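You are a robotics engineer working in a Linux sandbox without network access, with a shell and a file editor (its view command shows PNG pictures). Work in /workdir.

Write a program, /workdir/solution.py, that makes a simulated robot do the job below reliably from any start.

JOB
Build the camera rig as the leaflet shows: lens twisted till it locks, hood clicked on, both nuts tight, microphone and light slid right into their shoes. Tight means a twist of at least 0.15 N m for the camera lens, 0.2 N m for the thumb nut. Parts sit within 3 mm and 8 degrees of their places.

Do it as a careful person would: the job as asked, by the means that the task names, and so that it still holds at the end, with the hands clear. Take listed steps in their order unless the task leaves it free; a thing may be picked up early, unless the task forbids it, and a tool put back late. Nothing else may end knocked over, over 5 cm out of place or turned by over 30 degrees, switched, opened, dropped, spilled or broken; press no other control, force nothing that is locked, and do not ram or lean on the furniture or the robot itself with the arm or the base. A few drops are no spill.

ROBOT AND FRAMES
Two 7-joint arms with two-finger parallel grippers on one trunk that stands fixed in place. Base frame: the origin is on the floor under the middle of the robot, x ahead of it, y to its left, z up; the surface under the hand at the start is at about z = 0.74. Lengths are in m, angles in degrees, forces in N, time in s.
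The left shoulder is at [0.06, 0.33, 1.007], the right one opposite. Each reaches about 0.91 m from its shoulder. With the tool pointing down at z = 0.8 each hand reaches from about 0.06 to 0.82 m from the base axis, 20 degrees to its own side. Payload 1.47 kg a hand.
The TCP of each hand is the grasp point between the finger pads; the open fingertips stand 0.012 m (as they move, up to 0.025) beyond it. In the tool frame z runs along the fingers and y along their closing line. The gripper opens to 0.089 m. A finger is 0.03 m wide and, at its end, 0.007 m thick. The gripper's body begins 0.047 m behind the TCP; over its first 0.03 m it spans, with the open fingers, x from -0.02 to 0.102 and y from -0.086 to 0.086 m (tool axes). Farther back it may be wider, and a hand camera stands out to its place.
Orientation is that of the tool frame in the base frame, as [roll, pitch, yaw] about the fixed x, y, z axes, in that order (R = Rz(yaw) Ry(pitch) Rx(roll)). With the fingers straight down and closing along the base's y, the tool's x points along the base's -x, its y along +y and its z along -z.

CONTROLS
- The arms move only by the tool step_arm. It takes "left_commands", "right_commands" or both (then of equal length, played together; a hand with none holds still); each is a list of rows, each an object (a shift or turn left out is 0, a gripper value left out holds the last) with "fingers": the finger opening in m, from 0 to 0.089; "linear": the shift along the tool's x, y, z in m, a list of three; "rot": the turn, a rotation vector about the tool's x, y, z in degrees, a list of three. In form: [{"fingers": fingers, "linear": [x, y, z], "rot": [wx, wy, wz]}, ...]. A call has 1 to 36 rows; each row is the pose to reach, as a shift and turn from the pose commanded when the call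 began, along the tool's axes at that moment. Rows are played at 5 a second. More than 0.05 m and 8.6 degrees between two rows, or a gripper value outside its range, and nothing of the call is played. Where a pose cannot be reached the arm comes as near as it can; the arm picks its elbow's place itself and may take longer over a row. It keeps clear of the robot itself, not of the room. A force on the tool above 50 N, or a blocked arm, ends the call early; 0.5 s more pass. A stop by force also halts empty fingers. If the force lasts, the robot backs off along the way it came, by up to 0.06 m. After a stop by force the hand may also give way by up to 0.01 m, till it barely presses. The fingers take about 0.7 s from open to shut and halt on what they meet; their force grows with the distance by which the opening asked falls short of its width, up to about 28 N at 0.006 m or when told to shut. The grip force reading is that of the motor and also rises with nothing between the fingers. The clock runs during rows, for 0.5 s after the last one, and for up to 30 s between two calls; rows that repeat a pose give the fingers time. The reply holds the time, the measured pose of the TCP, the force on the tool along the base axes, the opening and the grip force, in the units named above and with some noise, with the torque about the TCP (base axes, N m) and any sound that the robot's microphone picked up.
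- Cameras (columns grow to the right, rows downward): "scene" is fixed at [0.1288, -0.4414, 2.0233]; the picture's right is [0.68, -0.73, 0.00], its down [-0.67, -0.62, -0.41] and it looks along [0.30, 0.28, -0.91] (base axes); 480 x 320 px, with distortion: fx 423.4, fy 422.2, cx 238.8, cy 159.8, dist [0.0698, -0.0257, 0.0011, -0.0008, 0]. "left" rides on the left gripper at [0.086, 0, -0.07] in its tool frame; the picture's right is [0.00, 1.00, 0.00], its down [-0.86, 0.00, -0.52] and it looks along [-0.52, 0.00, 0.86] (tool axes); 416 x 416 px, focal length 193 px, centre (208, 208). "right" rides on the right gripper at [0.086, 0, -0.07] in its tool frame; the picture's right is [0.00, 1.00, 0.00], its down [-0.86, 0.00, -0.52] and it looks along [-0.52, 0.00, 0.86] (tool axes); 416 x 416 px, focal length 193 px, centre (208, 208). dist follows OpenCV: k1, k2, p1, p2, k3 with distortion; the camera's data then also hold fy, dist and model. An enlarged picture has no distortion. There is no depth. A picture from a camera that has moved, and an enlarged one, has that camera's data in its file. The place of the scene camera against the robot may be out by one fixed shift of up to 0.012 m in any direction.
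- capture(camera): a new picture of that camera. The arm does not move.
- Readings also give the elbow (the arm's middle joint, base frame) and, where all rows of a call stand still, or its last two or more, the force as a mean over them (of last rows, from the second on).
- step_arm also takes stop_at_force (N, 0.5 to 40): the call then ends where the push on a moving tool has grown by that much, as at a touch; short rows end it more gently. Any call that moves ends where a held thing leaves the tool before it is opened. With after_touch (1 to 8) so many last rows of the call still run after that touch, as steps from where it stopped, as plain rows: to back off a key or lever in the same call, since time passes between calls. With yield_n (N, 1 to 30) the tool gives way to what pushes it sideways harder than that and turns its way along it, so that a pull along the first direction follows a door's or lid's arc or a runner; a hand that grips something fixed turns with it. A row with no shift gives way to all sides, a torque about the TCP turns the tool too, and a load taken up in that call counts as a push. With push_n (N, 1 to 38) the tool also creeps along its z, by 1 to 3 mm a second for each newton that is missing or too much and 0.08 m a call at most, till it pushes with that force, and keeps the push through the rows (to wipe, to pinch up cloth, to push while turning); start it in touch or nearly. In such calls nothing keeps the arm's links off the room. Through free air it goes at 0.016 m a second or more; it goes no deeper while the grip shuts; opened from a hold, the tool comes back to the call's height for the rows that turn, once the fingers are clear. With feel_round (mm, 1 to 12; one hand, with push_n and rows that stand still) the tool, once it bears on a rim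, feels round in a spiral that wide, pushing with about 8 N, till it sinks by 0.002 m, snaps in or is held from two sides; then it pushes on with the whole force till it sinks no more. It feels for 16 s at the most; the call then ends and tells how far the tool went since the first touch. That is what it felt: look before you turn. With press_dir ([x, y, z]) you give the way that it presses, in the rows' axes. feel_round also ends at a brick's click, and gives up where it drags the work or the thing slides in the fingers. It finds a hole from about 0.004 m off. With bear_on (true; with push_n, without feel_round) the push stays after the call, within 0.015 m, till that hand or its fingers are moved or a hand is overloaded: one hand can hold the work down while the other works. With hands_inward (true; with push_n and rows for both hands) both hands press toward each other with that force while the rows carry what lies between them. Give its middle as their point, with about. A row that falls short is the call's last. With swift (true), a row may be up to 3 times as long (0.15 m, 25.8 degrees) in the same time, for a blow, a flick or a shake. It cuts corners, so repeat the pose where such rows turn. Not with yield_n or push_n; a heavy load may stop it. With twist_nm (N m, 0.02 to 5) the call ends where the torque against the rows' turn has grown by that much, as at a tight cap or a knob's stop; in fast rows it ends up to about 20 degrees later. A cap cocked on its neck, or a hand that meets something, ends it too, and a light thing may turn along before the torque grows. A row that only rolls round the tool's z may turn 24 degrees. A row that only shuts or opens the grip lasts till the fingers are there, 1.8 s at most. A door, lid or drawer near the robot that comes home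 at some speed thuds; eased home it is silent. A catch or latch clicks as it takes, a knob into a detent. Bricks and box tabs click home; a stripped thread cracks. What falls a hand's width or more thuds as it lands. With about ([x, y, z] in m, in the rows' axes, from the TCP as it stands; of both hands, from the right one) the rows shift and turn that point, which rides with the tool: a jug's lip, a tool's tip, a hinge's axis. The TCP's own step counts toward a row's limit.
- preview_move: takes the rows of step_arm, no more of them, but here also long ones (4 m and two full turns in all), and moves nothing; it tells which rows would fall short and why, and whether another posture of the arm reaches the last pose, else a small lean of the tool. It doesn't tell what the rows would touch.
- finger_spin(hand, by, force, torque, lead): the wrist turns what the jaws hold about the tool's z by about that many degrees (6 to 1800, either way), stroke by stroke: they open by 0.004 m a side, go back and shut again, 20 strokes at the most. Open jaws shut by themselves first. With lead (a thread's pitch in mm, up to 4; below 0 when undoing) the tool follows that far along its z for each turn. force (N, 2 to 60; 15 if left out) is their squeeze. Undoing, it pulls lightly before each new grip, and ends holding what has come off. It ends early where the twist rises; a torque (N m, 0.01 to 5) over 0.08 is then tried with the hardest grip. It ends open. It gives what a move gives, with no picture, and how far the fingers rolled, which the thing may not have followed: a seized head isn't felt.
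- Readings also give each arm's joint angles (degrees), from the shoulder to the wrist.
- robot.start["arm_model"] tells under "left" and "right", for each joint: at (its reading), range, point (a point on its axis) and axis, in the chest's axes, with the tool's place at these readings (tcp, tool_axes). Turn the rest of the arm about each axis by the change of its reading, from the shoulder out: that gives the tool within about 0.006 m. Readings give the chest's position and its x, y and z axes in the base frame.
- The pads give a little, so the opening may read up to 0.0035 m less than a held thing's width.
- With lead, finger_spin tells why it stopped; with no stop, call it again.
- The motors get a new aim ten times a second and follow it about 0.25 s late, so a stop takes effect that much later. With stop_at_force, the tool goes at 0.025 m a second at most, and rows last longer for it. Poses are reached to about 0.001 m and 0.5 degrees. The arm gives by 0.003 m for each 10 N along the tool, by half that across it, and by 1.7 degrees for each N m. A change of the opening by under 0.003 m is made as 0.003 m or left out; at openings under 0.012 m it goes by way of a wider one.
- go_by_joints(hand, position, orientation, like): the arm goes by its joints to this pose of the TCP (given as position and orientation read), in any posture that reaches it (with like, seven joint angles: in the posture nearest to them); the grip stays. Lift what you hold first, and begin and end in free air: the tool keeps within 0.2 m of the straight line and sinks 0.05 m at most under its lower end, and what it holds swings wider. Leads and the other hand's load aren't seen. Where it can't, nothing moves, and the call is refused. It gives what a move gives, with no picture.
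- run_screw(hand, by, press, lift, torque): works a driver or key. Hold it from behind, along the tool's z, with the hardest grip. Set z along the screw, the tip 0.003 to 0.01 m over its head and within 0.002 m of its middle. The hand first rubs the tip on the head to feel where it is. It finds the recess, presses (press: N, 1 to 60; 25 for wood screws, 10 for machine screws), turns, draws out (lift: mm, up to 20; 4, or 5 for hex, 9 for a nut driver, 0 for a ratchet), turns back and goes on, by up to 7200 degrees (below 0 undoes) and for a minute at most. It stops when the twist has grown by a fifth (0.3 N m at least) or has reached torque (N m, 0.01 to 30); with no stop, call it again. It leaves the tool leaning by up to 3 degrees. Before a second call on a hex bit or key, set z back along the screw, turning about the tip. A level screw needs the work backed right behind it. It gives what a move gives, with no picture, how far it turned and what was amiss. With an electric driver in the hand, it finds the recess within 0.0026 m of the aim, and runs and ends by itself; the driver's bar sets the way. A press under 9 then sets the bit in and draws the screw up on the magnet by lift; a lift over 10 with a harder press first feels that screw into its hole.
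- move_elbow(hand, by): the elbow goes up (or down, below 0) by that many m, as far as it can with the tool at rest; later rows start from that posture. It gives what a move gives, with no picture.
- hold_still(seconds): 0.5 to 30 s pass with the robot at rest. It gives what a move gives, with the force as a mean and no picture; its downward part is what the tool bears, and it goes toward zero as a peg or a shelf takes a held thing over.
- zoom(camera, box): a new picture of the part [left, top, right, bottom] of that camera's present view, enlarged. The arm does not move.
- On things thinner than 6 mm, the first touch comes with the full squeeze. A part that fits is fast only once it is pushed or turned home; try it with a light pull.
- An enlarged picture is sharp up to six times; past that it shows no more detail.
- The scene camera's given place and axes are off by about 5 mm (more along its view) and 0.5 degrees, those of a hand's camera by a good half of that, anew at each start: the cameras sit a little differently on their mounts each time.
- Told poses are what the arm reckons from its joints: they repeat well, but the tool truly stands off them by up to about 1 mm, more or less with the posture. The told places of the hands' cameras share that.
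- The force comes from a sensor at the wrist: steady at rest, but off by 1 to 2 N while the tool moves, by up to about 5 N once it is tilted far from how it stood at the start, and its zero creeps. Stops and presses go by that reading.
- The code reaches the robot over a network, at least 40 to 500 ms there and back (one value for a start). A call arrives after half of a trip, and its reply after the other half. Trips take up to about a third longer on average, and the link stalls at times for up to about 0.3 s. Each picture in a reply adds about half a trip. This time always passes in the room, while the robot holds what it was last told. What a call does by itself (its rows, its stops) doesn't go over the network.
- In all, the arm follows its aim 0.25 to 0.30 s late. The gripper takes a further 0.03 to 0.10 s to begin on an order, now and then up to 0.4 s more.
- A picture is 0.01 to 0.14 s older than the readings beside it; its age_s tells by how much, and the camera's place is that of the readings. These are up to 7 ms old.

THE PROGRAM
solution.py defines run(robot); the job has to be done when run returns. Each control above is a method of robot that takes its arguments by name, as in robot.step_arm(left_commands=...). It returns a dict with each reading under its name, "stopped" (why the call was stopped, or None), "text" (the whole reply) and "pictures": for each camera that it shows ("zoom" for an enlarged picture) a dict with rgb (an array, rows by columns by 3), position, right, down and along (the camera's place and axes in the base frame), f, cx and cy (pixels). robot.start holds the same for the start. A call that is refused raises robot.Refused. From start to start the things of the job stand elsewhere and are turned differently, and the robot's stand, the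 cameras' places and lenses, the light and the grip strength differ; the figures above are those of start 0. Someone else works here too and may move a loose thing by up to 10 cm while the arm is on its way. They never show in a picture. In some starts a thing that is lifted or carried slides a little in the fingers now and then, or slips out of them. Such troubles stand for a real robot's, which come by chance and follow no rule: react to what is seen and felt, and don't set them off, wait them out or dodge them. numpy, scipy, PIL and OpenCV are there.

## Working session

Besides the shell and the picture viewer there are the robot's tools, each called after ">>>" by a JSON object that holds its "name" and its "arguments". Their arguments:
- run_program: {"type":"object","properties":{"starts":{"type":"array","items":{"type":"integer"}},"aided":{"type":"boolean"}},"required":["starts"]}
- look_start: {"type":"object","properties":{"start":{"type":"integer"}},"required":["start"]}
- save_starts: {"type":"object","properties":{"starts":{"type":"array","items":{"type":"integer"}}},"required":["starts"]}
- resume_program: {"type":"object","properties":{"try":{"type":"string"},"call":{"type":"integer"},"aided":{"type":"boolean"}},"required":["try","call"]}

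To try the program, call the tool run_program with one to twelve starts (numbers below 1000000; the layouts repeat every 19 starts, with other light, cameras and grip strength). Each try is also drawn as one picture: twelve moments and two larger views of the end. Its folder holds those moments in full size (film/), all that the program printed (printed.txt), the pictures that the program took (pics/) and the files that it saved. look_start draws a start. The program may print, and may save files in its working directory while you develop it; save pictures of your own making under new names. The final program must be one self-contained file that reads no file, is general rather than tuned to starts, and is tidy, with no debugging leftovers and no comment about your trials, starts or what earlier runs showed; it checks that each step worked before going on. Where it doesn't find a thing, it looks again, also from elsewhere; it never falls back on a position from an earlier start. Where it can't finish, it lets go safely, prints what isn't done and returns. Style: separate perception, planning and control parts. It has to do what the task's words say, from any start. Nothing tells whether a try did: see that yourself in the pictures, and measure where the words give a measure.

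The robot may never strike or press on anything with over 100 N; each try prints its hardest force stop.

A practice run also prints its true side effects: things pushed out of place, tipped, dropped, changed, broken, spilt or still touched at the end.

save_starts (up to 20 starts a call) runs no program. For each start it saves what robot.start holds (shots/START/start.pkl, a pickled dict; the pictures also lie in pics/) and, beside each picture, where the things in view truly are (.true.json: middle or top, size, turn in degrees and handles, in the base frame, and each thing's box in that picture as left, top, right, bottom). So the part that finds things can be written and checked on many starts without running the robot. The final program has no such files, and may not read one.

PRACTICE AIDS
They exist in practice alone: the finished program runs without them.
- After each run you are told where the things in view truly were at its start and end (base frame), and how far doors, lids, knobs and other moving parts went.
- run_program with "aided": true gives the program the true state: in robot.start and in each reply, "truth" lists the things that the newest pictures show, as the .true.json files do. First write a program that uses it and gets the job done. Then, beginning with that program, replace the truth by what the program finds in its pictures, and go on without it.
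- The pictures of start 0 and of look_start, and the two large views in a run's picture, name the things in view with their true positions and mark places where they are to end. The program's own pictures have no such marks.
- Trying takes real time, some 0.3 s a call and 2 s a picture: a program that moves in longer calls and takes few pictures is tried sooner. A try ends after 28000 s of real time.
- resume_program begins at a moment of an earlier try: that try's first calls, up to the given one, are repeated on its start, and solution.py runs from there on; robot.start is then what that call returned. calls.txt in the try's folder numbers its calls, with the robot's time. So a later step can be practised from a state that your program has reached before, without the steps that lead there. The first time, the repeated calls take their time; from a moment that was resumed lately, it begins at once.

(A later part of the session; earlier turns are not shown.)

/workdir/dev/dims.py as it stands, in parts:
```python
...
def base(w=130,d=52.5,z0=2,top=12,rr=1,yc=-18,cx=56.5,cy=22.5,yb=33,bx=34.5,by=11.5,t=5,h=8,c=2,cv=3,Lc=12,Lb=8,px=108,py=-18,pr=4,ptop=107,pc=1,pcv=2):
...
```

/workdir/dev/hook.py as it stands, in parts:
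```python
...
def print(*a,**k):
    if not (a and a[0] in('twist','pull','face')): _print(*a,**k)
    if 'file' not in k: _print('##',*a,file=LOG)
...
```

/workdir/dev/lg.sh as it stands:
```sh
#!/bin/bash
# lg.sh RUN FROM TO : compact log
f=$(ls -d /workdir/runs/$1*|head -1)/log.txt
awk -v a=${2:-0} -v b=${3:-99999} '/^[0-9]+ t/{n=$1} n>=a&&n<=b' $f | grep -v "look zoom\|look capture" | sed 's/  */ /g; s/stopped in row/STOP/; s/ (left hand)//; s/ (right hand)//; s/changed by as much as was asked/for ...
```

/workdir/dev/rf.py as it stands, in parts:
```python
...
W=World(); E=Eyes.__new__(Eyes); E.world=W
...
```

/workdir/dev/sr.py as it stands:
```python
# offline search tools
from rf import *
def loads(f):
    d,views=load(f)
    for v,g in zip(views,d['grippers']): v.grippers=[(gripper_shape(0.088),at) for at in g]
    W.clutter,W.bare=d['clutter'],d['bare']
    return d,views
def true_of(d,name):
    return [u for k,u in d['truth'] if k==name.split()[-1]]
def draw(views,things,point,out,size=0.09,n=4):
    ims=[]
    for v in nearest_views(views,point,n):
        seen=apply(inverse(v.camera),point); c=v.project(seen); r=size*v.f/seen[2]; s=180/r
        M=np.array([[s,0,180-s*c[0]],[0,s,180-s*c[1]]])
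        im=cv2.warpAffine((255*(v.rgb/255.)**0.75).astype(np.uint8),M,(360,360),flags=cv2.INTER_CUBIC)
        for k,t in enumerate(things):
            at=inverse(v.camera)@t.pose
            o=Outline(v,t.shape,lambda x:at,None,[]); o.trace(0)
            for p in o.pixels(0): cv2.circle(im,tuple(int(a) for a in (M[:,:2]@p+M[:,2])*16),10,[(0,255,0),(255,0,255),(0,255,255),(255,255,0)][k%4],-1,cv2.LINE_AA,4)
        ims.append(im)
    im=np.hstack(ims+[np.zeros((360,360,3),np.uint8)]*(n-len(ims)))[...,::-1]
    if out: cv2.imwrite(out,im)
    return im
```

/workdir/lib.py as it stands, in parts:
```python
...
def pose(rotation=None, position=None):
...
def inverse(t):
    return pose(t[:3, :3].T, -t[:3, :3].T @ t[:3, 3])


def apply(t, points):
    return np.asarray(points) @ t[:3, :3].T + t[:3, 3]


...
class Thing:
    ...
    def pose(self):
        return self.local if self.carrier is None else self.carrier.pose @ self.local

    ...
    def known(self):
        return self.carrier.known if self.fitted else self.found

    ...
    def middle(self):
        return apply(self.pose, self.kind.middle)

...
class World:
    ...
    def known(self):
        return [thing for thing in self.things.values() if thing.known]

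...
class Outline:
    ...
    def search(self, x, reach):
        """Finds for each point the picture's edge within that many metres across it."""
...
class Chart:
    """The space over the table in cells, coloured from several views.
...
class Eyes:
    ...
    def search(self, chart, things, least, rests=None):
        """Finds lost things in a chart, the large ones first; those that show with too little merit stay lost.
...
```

>>> {"name": "run_program", "arguments": {"starts": [123,124,125,126,127,128,129,130], "aided": true}}

```text
start 123: the program ran to its end; ended at 1543 s after 656 calls; force stops 0; side effects: none; picture: runs/051_start123/film.png
truly, at the start (base frame, m): rig base middle [0.618, -0.232, 0.793], turned 88.0 degrees; video camera middle [0.449, -0.096, 0.765], turned -11.0 degrees; battery pack middle [0.4, -0.431, 0.765], turned 20.0 degrees; top bar middle [0.731, -0.151, 0.762], turned -90.0 degrees; wooden grip middle [0.662, -0.042, 0.777], turned -57.0 degrees; wooden grip middle [0.422, -0.018, 0.777], turned 97.0 degrees; shotgun microphone middle [0.36, 0.028, 0.758], turned -158.0 degrees; video light middle [0.552, -0.407, 0.77], turned 165.0 degrees; amber filter middle [0.635, -0.474, 0.774], turned -81.0 degrees; camera lens middle [0.452, -0.267, 0.764], turned 10.0 degrees; lens hood middle [0.372, -0.316, 0.751], turned 10.0 degrees; thumb nut middle [0.559, -0.011, 0.747], turned -56.0 degrees; thumb nut middle [0.482, 0.054, 0.747], turned 65.0 degrees; large sail middle [0.455, -0.558, 0.784], turned -90.0 degrees
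truly, at the end (base frame, m): rig base middle [0.626, -0.237, 0.793], turned -92.0 degrees; video camera middle [0.606, -0.236, 0.787], turned -93.0 degrees; battery pack middle [0.658, -0.238, 0.778], turned 88.0 degrees; top bar middle [0.609, -0.236, 0.835], turned -93.0 degrees; wooden grip middle [0.604, -0.344, 0.79], turned -2.0 degrees; wooden grip middle [0.613, -0.129, 0.79], turned 94.0 degrees; shotgun microphone middle [0.618, -0.188, 0.854], turned -93.0 degrees; video light middle [0.617, -0.284, 0.866], turned -93.0 degrees; amber filter middle [0.61, -0.284, 0.883], turned -93.0 degrees; camera lens middle [0.562, -0.234, 0.786], turned -93.0 degrees; lens hood middle [0.533, -0.232, 0.786], turned -93.0 degrees; thumb nut middle [0.604, -0.344, 0.843], turned -96.0 degrees; thumb nut middle [0.613, -0.128, 0.843], turned 42.0 degrees; large sail middle [0.455, -0.558, 0.784], turned -90.0 degrees; large sail middle [0.455, -0.613, 0.784], turned -90.0 degrees; large sail middle [0.455, -0.668, 0.784], turned -90.0 degrees
battery: DROP
camera: the camera is not where it was
camera: DROP
bar: DROP
review lost ['base']
right nut: DROP
BUILT
real 1506 cpu 291

start 124: the program ran to its end; ended at 1746 s after 744 calls; force stops 0; side effects: none; picture: runs/051_start124/film.png
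truly, at the start (base frame, m): rig base middle [0.618, -0.06, 0.793], turned -90.0 degrees; video camera middle [0.407, 0.026, 0.765], turned -69.0 degrees; battery pack middle [0.709, -0.299, 0.765], turned -64.0 degrees; top bar middle [0.745, -0.036, 0.762], turned -82.0 degrees; wooden grip middle [0.599, 0.132, 0.777], turned 130.0 degrees; wooden grip middle [0.725, 0.174, 0.777], turned 81.0 degrees; shotgun microphone middle [0.43, 0.186, 0.758], turned 5.0 degrees; video light middle [0.526, -0.237, 0.77], turned -84.0 degrees; amber filter middle [0.631, -0.31, 0.774], turned -76.0 degrees; camera lens middle [0.47, -0.142, 0.764], turned -113.0 degrees; lens hood middle [0.396, -0.236, 0.751], turned 74.0 degrees; thumb nut middle [0.497, 0.037, 0.747], turned -13.0 degrees; thumb nut middle [0.498, 0.112, 0.747], turned -119.0 degrees; large sail middle [0.455, -0.408, 0.784], turned -90.0 degrees; large sail middle [0.455, -0.463, 0.784], turned -90.0 degrees; long mast middle [0.62, -0.415, 0.813], turned -90.0 degrees
truly, at the end (base frame, m): rig base middle [0.622, -0.061, 0.793], turned -91.0 degrees; video camera middle [0.601, -0.06, 0.787], turned -91.0 degrees; battery pack middle [0.654, -0.061, 0.778], turned -91.0 degrees; top bar middle [0.605, -0.06, 0.835], turned -91.0 degrees; wooden grip middle [0.604, -0.169, 0.79], turned 68.0 degrees; wooden grip middle [0.607, 0.048, 0.79], turned 110.0 degrees; shotgun microphone middle [0.613, -0.013, 0.854], turned -91.0 degrees; video light middle [0.615, -0.108, 0.866], turned -90.0 degrees; amber filter middle [0.609, -0.108, 0.883], turned -90.0 degrees; camera lens middle [0.557, -0.06, 0.786], turned 89.0 degrees; lens hood middle [0.529, -0.059, 0.786], turned 89.0 degrees; thumb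 nut middle [0.603, -0.169, 0.843], turned 1.0 degrees; thumb nut middle [0.606, 0.047, 0.843], turned -136.0 degrees; large sail middle [0.455, -0.408, 0.784], turned -90.0 degrees; large sail middle [0.455, -0.463, 0.784], turned -90.0 degrees; large sail middle [0.455, -0.518, 0.784], turned -90.0 degrees
camera: DROP
camera: the camera does not show in the fingers
camera: the camera is not where it was
camera: the camera lies otherwise than planned
camera: the camera lies otherwise than planned
bar: DROP
right nut: DROP
light: DROP
BUILT
real 1709 cpu 399

start 125: the program ran to its end; ended at 1734 s after 693 calls; force stops 0; side effects: none; picture: runs/051_start125/film.png
truly, at the start (base frame, m): rig base middle [0.678, -0.219, 0.793], turned -91.0 degrees; video camera middle [0.477, -0.108, 0.765], turned -77.0 degrees; battery pack middle [0.778, -0.425, 0.765], turned -21.0 degrees; top bar middle [0.785, -0.213, 0.762], turned -95.0 degrees; wooden grip middle [0.572, -0.131, 0.777], turned -20.0 degrees; wooden grip middle [0.55, -0.23, 0.777], turned 12.0 degrees; shotgun microphone middle [0.455, 0.014, 0.758], turned 138.0 degrees; video light middle [0.48, -0.419, 0.77], turned -148.0 degrees; amber filter middle [0.688, -0.458, 0.774], turned -126.0 degrees; camera lens middle [0.449, -0.231, 0.764], turned 115.0 degrees; lens hood middle [0.492, -0.334, 0.751], turned 168.0 degrees; thumb nut middle [0.69, 0.017, 0.747], turned -115.0 degrees; thumb nut middle [0.627, 0.012, 0.747], turned 86.0 degrees; large sail middle [0.505, -0.558, 0.784], turned -90.0 degrees; large sail middle [0.505, -0.613, 0.784], turned -90.0 degrees; filter block middle [0.688, -0.458, 0.749], turned -126.0 degrees
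truly, at the end (base frame, m): rig base middle [0.683, -0.221, 0.793], turned -92.0 degrees; video camera middle [0.662, -0.22, 0.787], turned -92.0 degrees; battery pack middle [0.715, -0.222, 0.778], turned -92.0 degrees; top bar middle [0.665, -0.221, 0.835], turned -92.0 degrees; wooden grip middle [0.661, -0.328, 0.79], turned -140.0 degrees; wooden grip middle [0.669, -0.112, 0.79], turned 10.0 degrees; shotgun microphone middle [0.606, -0.129, 0.752], turned 179.0 degrees; video light middle [0.48, -0.419, 0.77], turned -148.0 degrees; amber filter middle [0.688, -0.458, 0.774], turned -126.0 degrees; camera lens middle [0.618, -0.218, 0.786], turned -92.0 degrees; lens hood middle [0.59, -0.217, 0.786], turned 88.0 degrees; thumb nut middle [0.669, -0.112, 0.843], turned 125.0 degrees; thumb nut middle [0.661, -0.328, 0.843], turned 179.0 degrees; large sail middle [0.505, -0.558, 0.784], turned -90.0 degrees; large sail middle [0.505, -0.613, 0.784], turned -90.0 degrees; large sail middle [0.505, -0.668, 0.784], turned -90.0 degrees
battery: DROP
battery: the battery is not where it was
right grip: DROP
right nut: DROP
right nut: the right nut does not take the thread with this end
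microphone: DROP
microphone: there is no place to set the microphone down
microphone: there is no place to set the microphone down
microphone: there is no place to set the microphone down
microphone: there is no place to set the microphone down
microphone: there is no place to set the microphone down
microphone: there is no place to set the microphone down
GAVE UP giving up on the microphone
real 1625 cpu 352

start 126: the program ran to its end; ended at 1178 s after 496 calls; force stops 0; side effects: none; picture: runs/051_start126/film.png
truly, at the start (base frame, m): rig base middle [0.576, -0.008, 0.793], turned -81.0 degrees; video camera middle [0.434, 0.069, 0.765], turned -86.0 degrees; battery pack middle [0.446, -0.282, 0.765], turned -175.0 degrees; top bar middle [0.723, 0.122, 0.762], turned -88.0 degrees; wooden grip middle [0.362, 0.134, 0.777], turned 81.0 degrees; wooden grip middle [0.552, 0.209, 0.777], turned 87.0 degrees; shotgun microphone middle [0.411, 0.248, 0.758], turned 97.0 degrees; video light middle [0.495, -0.207, 0.77], turned -52.0 degrees; amber filter middle [0.578, -0.21, 0.774], turned -66.0 degrees; camera lens middle [0.426, -0.047, 0.764], turned -110.0 degrees; lens hood middle [0.37, -0.176, 0.751], turned -75.0 degrees; thumb nut middle [0.606, 0.208, 0.747], turned 113.0 degrees; thumb nut middle [0.59, 0.257, 0.747], turned 93.0 degrees; large sail middle [0.455, -0.358, 0.784], turned -90.0 degrees; filter block middle [0.577, -0.21, 0.749], turned -66.0 degrees; large sail middle [0.455, -0.413, 0.784], turned -90.0 degrees
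truly, at the end (base frame, m): rig base middle [0.577, -0.007, 0.793], turned -82.0 degrees; video camera middle [0.557, -0.01, 0.787], turned -81.0 degrees; battery pack middle [0.609, -0.003, 0.778], turned 98.0 degrees; top bar middle [0.56, -0.01, 0.835], turned -82.0 degrees; wooden grip middle [0.575, -0.117, 0.79], turned 33.0 degrees; wooden grip middle [0.545, 0.097, 0.79], turned 158.0 degrees; shotgun microphone middle [0.411, 0.248, 0.758], turned 97.0 degrees; video light middle [0.495, -0.207, 0.77], turned -52.0 degrees; amber filter middle [0.577, -0.21, 0.774], turned -66.0 degrees; camera lens middle [0.513, -0.016, 0.786], turned -81.0 degrees; lens hood middle [0.485, -0.021, 0.786], turned -81.0 degrees; thumb nut middle [0.621, -0.158, 0.747], turned -34.0 degrees; thumb nut middle [0.544, 0.097, 0.843], turned 67.0 degrees; large sail middle [0.455, -0.413, 0.784], turned -90.0 degrees; large sail middle [0.455, -0.468, 0.784], turned -90.0 degrees; large sail middle [0.455, -0.358, 0.784], turned -90.0 degrees
camera: the camera is not where it was
hood: DROP
right grip: DROP
right nut: DROP
right nut: there is no place to set the right nut down
right nut: there is no place to set the right nut down
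right nut: there is no place to set the right nut down
right nut: there is no place to set the right nut down
right nut: there is no place to set the right nut down
right nut: there is no place to set the right nut down
GAVE UP giving up on the right nut
real 1406 cpu 480

start 127: the program ran to its end; ended at 795 s after 345 calls; force stops 0; side effects: none; picture: runs/051_start127/film.png
truly, at the start (base frame, m): rig base middle [0.668, -0.11, 0.793], turned -90.0 degrees; video camera middle [0.442, -0.019, 0.765], turned -91.0 degrees; battery pack middle [0.766, -0.238, 0.765], turned 104.0 degrees; top bar middle [0.791, -0.048, 0.762], turned -87.0 degrees; wooden grip middle [0.714, 0.129, 0.777], turned 78.0 degrees; wooden grip middle [0.566, 0.019, 0.777], turned -65.0 degrees; shotgun microphone middle [0.488, 0.081, 0.758], turned -75.0 degrees; video light middle [0.561, -0.282, 0.77], turned -52.0 degrees; amber filter middle [0.726, -0.358, 0.774], turned -79.0 degrees; camera lens middle [0.532, -0.12, 0.764], turned 50.0 degrees; lens hood middle [0.438, -0.212, 0.751], turned 11.0 degrees; thumb nut middle [0.656, 0.057, 0.747], turned -2.0 degrees; thumb nut middle [0.597, 0.134, 0.747], turned 96.0 degrees; large sail middle [0.505, -0.458, 0.784], turned -90.0 degrees; large sail middle [0.505, -0.513, 0.784], turned -90.0 degrees
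truly, at the end (base frame, m): rig base middle [0.671, -0.112, 0.793], turned -90.0 degrees; video camera middle [0.651, -0.111, 0.787], turned -91.0 degrees; battery pack middle [0.704, -0.112, 0.778], turned -90.0 degrees; top bar middle [0.746, -0.047, 0.761], turned -76.0 degrees; wooden grip middle [0.654, -0.004, 0.79], turned -179.0 degrees; wooden grip middle [0.653, -0.22, 0.79], turned -96.0 degrees; shotgun microphone middle [0.488, 0.081, 0.758], turned -75.0 degrees; video light middle [0.561, -0.282, 0.77], turned -52.0 degrees; amber filter middle [0.726, -0.358, 0.774], turned -79.0 degrees; camera lens middle [0.607, -0.111, 0.786], turned 89.0 degrees; lens hood middle [0.578, -0.11, 0.786], turned -91.0 degrees; thumb nut middle [0.656, 0.057, 0.747], turned -2.0 degrees; thumb nut middle [0.597, 0.134, 0.747], turned 96.0 degrees; large sail middle [0.505, -0.458, 0.784], turned -90.0 degrees; large sail middle [0.505, -0.513, 0.784], turned -90.0 degrees; large sail middle [0.505, -0.568, 0.784], turned -90.0 degrees
left grip: DROP
bar: DROP
bar: there is no place to set the bar down
bar: there is no place to set the bar down
bar: there is no place to set the bar down
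bar: there is no place to set the bar down
bar: there is no place to set the bar down
bar: there is no place to set the bar down
GAVE UP giving up on the bar
real 988 cpu 297

start 128: the program ran to its end; ended at 1650 s after 644 calls; force stops 0; side effects: none; picture: runs/051_start128/film.png
truly, at the start (base frame, m): rig base middle [0.618, -0.102, 0.793], turned -93.0 degrees; video camera middle [0.415, -0.021, 0.765], turned -145.0 degrees; battery pack middle [0.398, -0.295, 0.765], turned 38.0 degrees; top bar middle [0.737, -0.137, 0.762], turned -98.0 degrees; wooden grip middle [0.467, 0.082, 0.777], turned 89.0 degrees; wooden grip middle [0.713, 0.103, 0.777], turned 124.0 degrees; shotgun microphone middle [0.368, 0.101, 0.758], turned 8.0 degrees; video light middle [0.476, -0.309, 0.77], turned 61.0 degrees; amber filter middle [0.727, -0.331, 0.774], turned -115.0 degrees; camera lens middle [0.364, -0.138, 0.764], turned -96.0 degrees; lens hood middle [0.498, -0.134, 0.751], turned -86.0 degrees; thumb nut middle [0.591, 0.068, 0.747], turned 123.0 degrees; thumb nut middle [0.468, 0.157, 0.747], turned -123.0 degrees; large sail middle [0.455, -0.458, 0.784], turned -90.0 degrees; large sail middle [0.455, -0.513, 0.784], turned -90.0 degrees; long mast middle [0.62, -0.465, 0.813], turned -90.0 degrees
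truly, at the end (base frame, m): rig base middle [0.623, -0.104, 0.793], turned -94.0 degrees; video camera middle [0.602, -0.102, 0.787], turned -94.0 degrees; battery pack middle [0.655, -0.106, 0.778], turned 86.0 degrees; top bar middle [0.605, -0.103, 0.835], turned -94.0 degrees; wooden grip middle [0.598, -0.211, 0.79], turned 85.0 degrees; wooden grip middle [0.613, 0.005, 0.79], turned 151.0 degrees; shotgun microphone middle [0.616, -0.056, 0.854], turned -94.0 degrees; video light middle [0.613, -0.152, 0.866], turned -94.0 degrees; amber filter middle [0.606, -0.152, 0.883], turned -94.0 degrees; camera lens middle [0.559, -0.099, 0.786], turned 86.0 degrees; lens hood middle [0.53, -0.097, 0.786], turned 86.0 degrees; thumb nut middle [0.598, -0.211, 0.843], turned 84.0 degrees; thumb nut middle [0.613, 0.005, 0.843], turned -154.0 degrees; large sail middle [0.455, -0.458, 0.784], turned -90.0 degrees; large sail middle [0.455, -0.513, 0.784], turned -90.0 degrees; large sail middle [0.455, -0.568, 0.784], turned -90.0 degrees
battery: DROP
camera: DROP
review lost ['hood']
left nut: DROP
microphone: DROP
BUILT
real 1538 cpu 286

start 129: the program ran to its end; ended at 1892 s after 737 calls; force stops 0; side effects: none; picture: runs/051_start129/film.png
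truly, at the start (base frame, m): rig base middle [0.622, -0.112, 0.793], turned -91.0 degrees; video camera middle [0.426, -0.021, 0.765], turned -47.0 degrees; battery pack middle [0.558, -0.442, 0.765], turned -69.0 degrees; top bar middle [0.741, -0.068, 0.762], turned -96.0 degrees; wooden grip middle [0.412, 0.157, 0.777], turned 176.0 degrees; wooden grip middle [0.607, 0.084, 0.777], turned -108.0 degrees; shotgun microphone middle [0.408, 0.085, 0.758], turned -83.0 degrees; video light middle [0.486, -0.283, 0.77], turned -107.0 degrees; amber filter middle [0.585, -0.321, 0.774], turned -102.0 degrees; camera lens middle [0.4, -0.131, 0.764], turned -98.0 degrees; lens hood middle [0.408, -0.33, 0.751], turned -151.0 degrees; thumb nut middle [0.544, 0.099, 0.747], turned -8.0 degrees; thumb nut middle [0.592, 0.15, 0.747], turned -163.0 degrees; large sail middle [0.455, -0.458, 0.784], turned -90.0 degrees; filter block middle [0.584, -0.321, 0.749], turned -102.0 degrees; large sail middle [0.455, -0.513, 0.784], turned -90.0 degrees
truly, at the end (base frame, m): rig base middle [0.631, -0.116, 0.793], turned -93.0 degrees; video camera middle [0.611, -0.114, 0.787], turned -93.0 degrees; battery pack middle [0.663, -0.118, 0.778], turned 87.0 degrees; top bar middle [0.614, -0.115, 0.835], turned -93.0 degrees; wooden grip middle [0.62, -0.007, 0.79], turned -179.0 degrees; wooden grip middle [0.608, -0.222, 0.79], turned -52.0 degrees; shotgun microphone middle [0.624, -0.067, 0.854], turned -93.0 degrees; video light middle [0.621, -0.163, 0.866], turned -93.0 degrees; amber filter middle [0.614, -0.162, 0.883], turned -93.0 degrees; camera lens middle [0.567, -0.112, 0.786], turned 87.0 degrees; lens hood middle [0.538, -0.11, 0.786], turned -93.0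 degrees; thumb nut middle [0.608, -0.223, 0.843], turned -32.0 degrees; thumb nut middle [0.62, -0.007, 0.843], turned 177.0 degrees; large sail middle [0.455, -0.458, 0.784], turned -90.0 degrees; large sail middle [0.455, -0.513, 0.784], turned -90.0 degrees; large sail middle [0.455, -0.568, 0.784], turned -90.0 degrees
hood: DROP
hood: the hood does not click with this end
left grip: DROP
left nut: DROP
filter: the filter did not stay where it was set down
filter: DROP
BUILT
real 1676 cpu 251

start 130: the program ran to its end; ended at 1694 s after 774 calls; force stops 0; side effects: none; picture: runs/051_start130/film.png
truly, at the start (base frame, m): rig base middle [0.608, -0.199, 0.793], turned 83.0 degrees; video camera middle [0.423, -0.11, 0.765], turned -90.0 degrees; battery pack middle [0.426, -0.419, 0.765], turned 104.0 degrees; top bar middle [0.73, -0.177, 0.762], turned -91.0 degrees; wooden grip middle [0.742, -0.012, 0.777], turned -70.0 degrees; wooden grip middle [0.601, -0.023, 0.777], turned 144.0 degrees; shotgun microphone middle [0.387, 0.036, 0.758], turned -29.0 degrees; video light middle [0.508, -0.43, 0.77], turned -48.0 degrees; amber filter middle [0.733, -0.371, 0.774], turned -97.0 degrees; camera lens middle [0.39, -0.215, 0.764], turned -73.0 degrees; lens hood middle [0.421, -0.317, 0.751], turned -78.0 degrees; thumb nut middle [0.473, -0.205, 0.747], turned -163.0 degrees; thumb nut middle [0.527, -0.001, 0.747], turned 43.0 degrees; large sail middle [0.455, -0.558, 0.784], turned -90.0 degrees
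truly, at the end (base frame, m): rig base middle [0.615, -0.2, 0.793], turned -98.0 degrees; video camera middle [0.595, -0.197, 0.787], turned -98.0 degrees; battery pack middle [0.647, -0.204, 0.778], turned -98.0 degrees; top bar middle [0.597, -0.197, 0.835], turned -98.0 degrees; wooden grip middle [0.612, -0.091, 0.79], turned 12.0 degrees; wooden grip middle [0.583, -0.304, 0.79], turned -72.0 degrees; shotgun microphone middle [0.611, -0.151, 0.854], turned -98.0 degrees; video light middle [0.601, -0.246, 0.866], turned -98.0 degrees; amber filter middle [0.596, -0.245, 0.883], turned -98.0 degrees; camera lens middle [0.551, -0.191, 0.786], turned -98.0 degrees; lens hood middle [0.523, -0.187, 0.786], turned -98.0 degrees; thumb nut middle [0.583, -0.305, 0.843], turned 175.0 degrees; thumb nut middle [0.613, -0.091, 0.843], turned -95.0 degrees; large sail middle [0.455, -0.558, 0.784], turned -90.0 degrees; large sail middle [0.455, -0.613, 0.784], turned -90.0 degrees; large sail middle [0.455, -0.668, 0.784], turned -90.0 degrees
hood: DROP
hood: the hood is not where it was
right grip: DROP
left nut: DROP
left nut: the left nut does not take the thread with this end
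light: DROP
BUILT
real 1609 cpu 311
```

```bash
cd /workdir/dev && python3 - <<'E'
from sr import *
import glob
ims=[]
for run,name,size in (('125','microphone',0.11),('126','right nut',0.11),('127','bar',0.17)):
    f=sorted(glob.glob(f'/workdir/runs/051_start{run}/fit/*search.pkl'))[-1]
    d,views=loads(f); t=W.things[name]; t.last_seen=t.middle(); t.width=0.01
    E.search(Chart(views,W.known()),[t],0.2)
    print(f,t.middle()*1000,apply(inverse(W.base.pose),t.middle())*1000,t.pose[2,:3].round(2),[(u['centre'],u['tilt']) for u in true_of(d,name)][-2:])
    ims.append(draw(views,[t],t.middle(),None,size))
cv2.imwrite('/workdir/pics/m.png',np.vstack(ims))
E
cd ..; W=150 dev/lg.sh 051_start129 | awk '/STATE 13/{p=1} p' | head -24
```

```text
/workdir/runs/051_start125/fit/690_search.pkl [ 605.9 -128.5  752.8] [-88.6 -80.   13. ] [1. 0. 0.] [([0.606, -0.129, 0.752], 83), ([0.606, -0.129, 0.752], 83)]
/workdir/runs/051_start126/fit/495_search.pkl [ 620.6 -157.5  747.5] [154.5  21.5   5.6] [ 0. -0.  1.] [([0.621, -0.158, 0.747], 180), ([0.544, 0.097, 0.843], 0)]
/workdir/runs/051_start127/fit/343_search.pkl [745.  -48.3 763.5] [-63.6  74.   19.9] [0. 0. 1.] [([0.746, -0.047, 0.761], 0), ([0.746, -0.047, 0.761], 0)]
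STATE 13 call 588
 plan filter [('right', 'tilt 0', 'tcp', array([ 0. , 0. , 70.97]), 'gap 21'), ('right', 'tilt 0', 'tcp', array([ 0. , 0. , 70.97]), 'gap 12')] False
589 t1562 cpu7.1 park>travel>swing go_by_joints l [ 329.9 420.2 1099.6] F[-1.1 1.3 -0.7] g88.0 
590 t1564 enter>travel>rise r [ 622. -163. 999.2] F[ 0.8 -1.2 -0.6] g79.2 
591 t1566 enter>travel>swing go_by_joints r [ 585.8 -320.5 1000. ] F[ 0.7 -1.6 -0.7] g79.2 
592 t1569 enter>gl>glide r [ 586.2 -320.5 899.8] F[ 0.7 -1.2 -0.4] g20.8 
 locate filter moved 6.0 mm 1.2 deg [0.65] err[ 2.4 5.2 -0.3] 
594 t1572 take_hold>gl>glide r [ 588.2 -315.8 855.1] F[ 0.6 -1.3 -0.2] g20.8 
 locate filter moved 0.7 mm 0.6 deg [0.77] err[ 2.5 6.1 -0.3] 
596 t1575 take_hold>close_in>touch {'saf': 6} r [ 588.3 -314.4 814.8] F[ 0.8 -1.2 -0.6] g20.8 
597 t1576 take_hold>grip>set_fingers r [ 588.1 -314.4 814.7] F[ 0.7 -1.39 -0.39] g3.2 
598 t1578 pick>gl>glide r [ 588.3 -314.2 845.4] F[ 0.5 -1.2 -0.8] g3.2 
 STALE filter in hand [1.72 6.28 0.37] tilt 1
 locate_held filter moved 19.6 mm 20.0 deg [0.97] err[ 0.1 -0.5 9.5] TILT 20 true 1 
 plan filter None None
 STALE filter in hand [ 0.1 -0.47 9.47] tilt 1
 locate_held filter moved 0.1 mm 0.2 deg [0.93] err[ 0. -0.5 9.3] TILT 21 true 1 
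 low way [845, 905, 883, 862, 842] turn 23
 preview every row is in reach
602 t1588 carry>gl>glide r [417.2 -57. 842.1] F[ 0.7 -1.5 -0.8] g3.2 
603 t1591 set_aside>set_down>touch {'saf': np.float64(3.8)} r [418. -57. 819.1] F[ 0.6 -1.6 0.5] g3.2 STOP 8: force 
604 t1592 set_aside>set_down>touch {'saf': np.float64(3.8)} r [418. -57. 819.] F[ 0.4 -1.8 0.8] g3.2 STOP 2: force 
605 t1593 set_aside>set_down>touch {'saf': np.float64(3.8)} r [417.9 -57.1 819. ] F[ 0.1 -2.2 0.5] g3.2 STOP 2: force 
606 t1594 leave_at>let_go>set_fingers r [416.8 -56.6 818.9] F[ 0.75 -1.57 -0.36] g12.0 
```

View /workdir/pics/m.png

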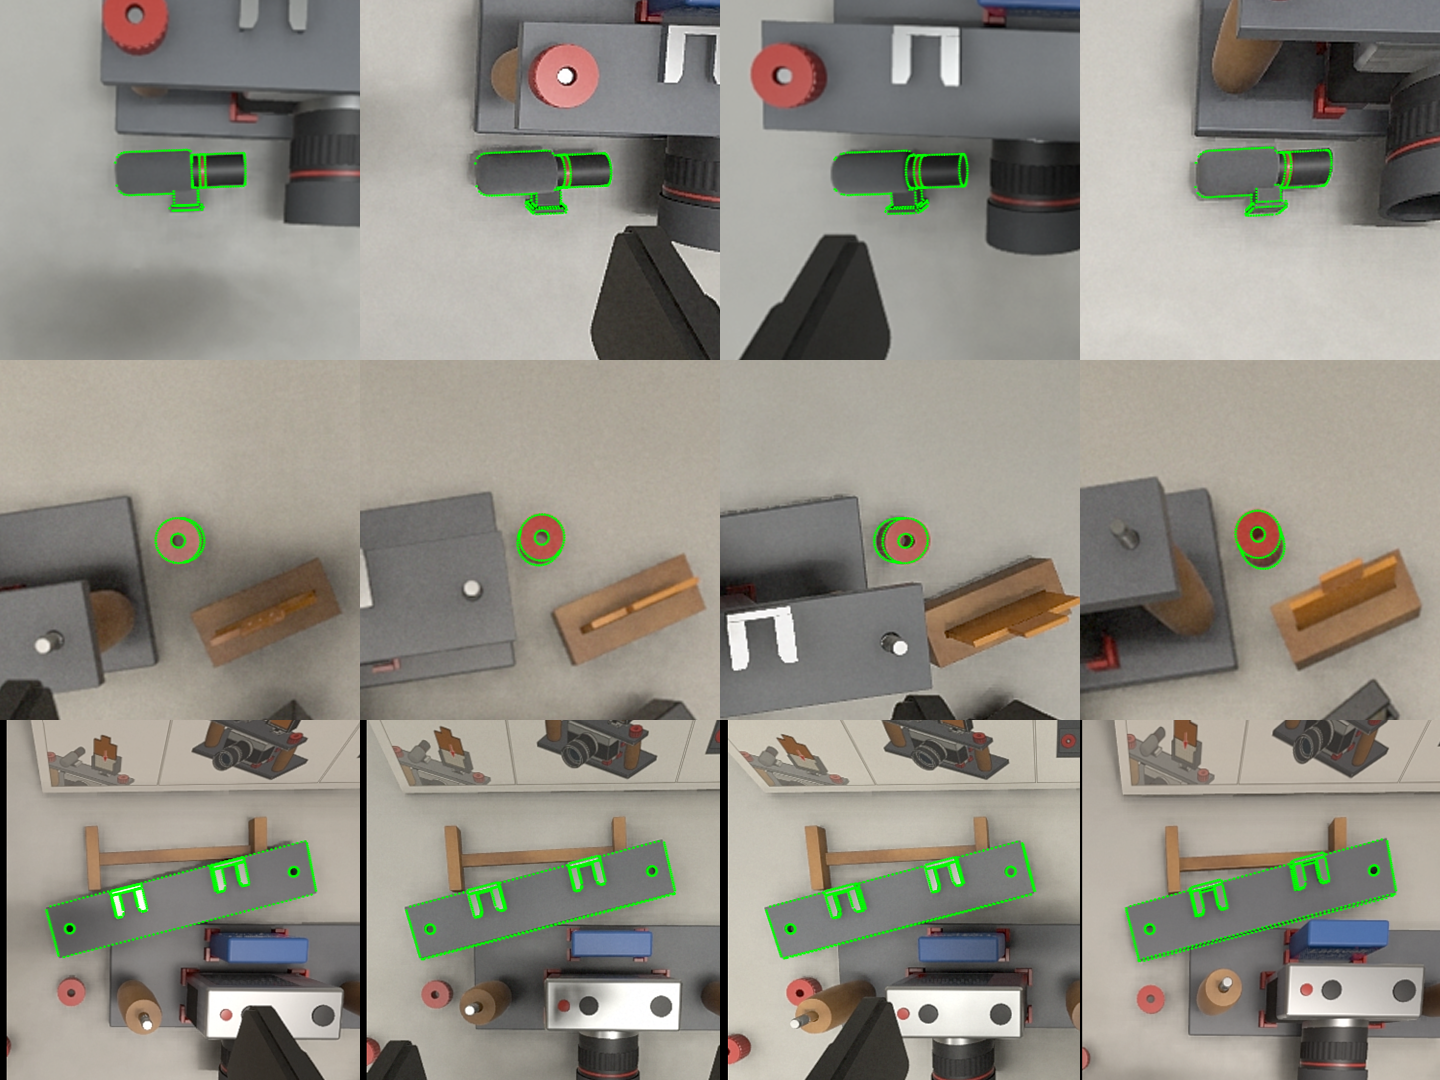

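```bash
cd /workdir; ls; ls src dev; wc -l src/*; cat build.py
```

```text
build.py
dev
lib.py
log.txt
mont.py
pics
runs
shots
solution.py
src
start0
dev:
ap.py
bs.py
col.py
crop.py
d1.py
d2.py
dims.py
dk.py
dl.sh
ds.py
e1.py
e10.py
e2.py
e3.py
e4.py
e5.py
e6.py
e7.py
e8.py
e9.py
ex.py
eye0.pkl
fd.py
fd2.py
flip.py
hd.py
hook.py
lay.py
lg.sh
lib_old.py
mk.py
mo.py
ms.py
p1.py
p2.py
p3.py
p4.py
rf.py
sc.py
sc2.py
se.py
sh2.py
show.py
solution_048.py
sr.py
src_039
src_043
src_045
src_048
src_old
st.py
start0.py
sub.py
sv.py
sv2.py
t.py
tb.py
tc.py
tc2.py
tf.py
tf2.py
tools.py
tp.py
ts.py
tt.py
x.pkl
x0.py
x1.py
x2.py
x3.py
x4.py
x5.py
x6.py
x7.py
x8.py
x9.py
y1.py
y2.py
y3.py
y9.py
z1.py

src:
00_head.py
10_shape.py
15_things.py
30_vision.py
32_fit.py
34_find.py
36_eyes.py
40_kin.py
45_plan.py
60_arms.py
70_handle.py
80_job.py
   122 src/00_head.py
   155 src/10_shape.py
   376 src/15_things.py
   216 src/30_vision.py
   135 src/32_fit.py
   155 src/34_find.py
   142 src/36_eyes.py
   102 src/40_kin.py
   573 src/45_plan.py
   145 src/60_arms.py
   291 src/70_handle.py
   396 src/80_job.py
  2808 total
import sys,glob
def build(extra=None,out='solution.py',upto='99'):
    s=''.join(open(f).read() for f in sorted(glob.glob('/workdir/src/*.py')) if f.split('/')[-1][:2]<=upto)
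    for e in extra or []: s+='\n'+open(e).read()
    open('/workdir/'+out,'w').write(s.rstrip()+'\n')
if __name__=='__main__':
    build(sys.argv[1:])
    build(out='lib.py')
```

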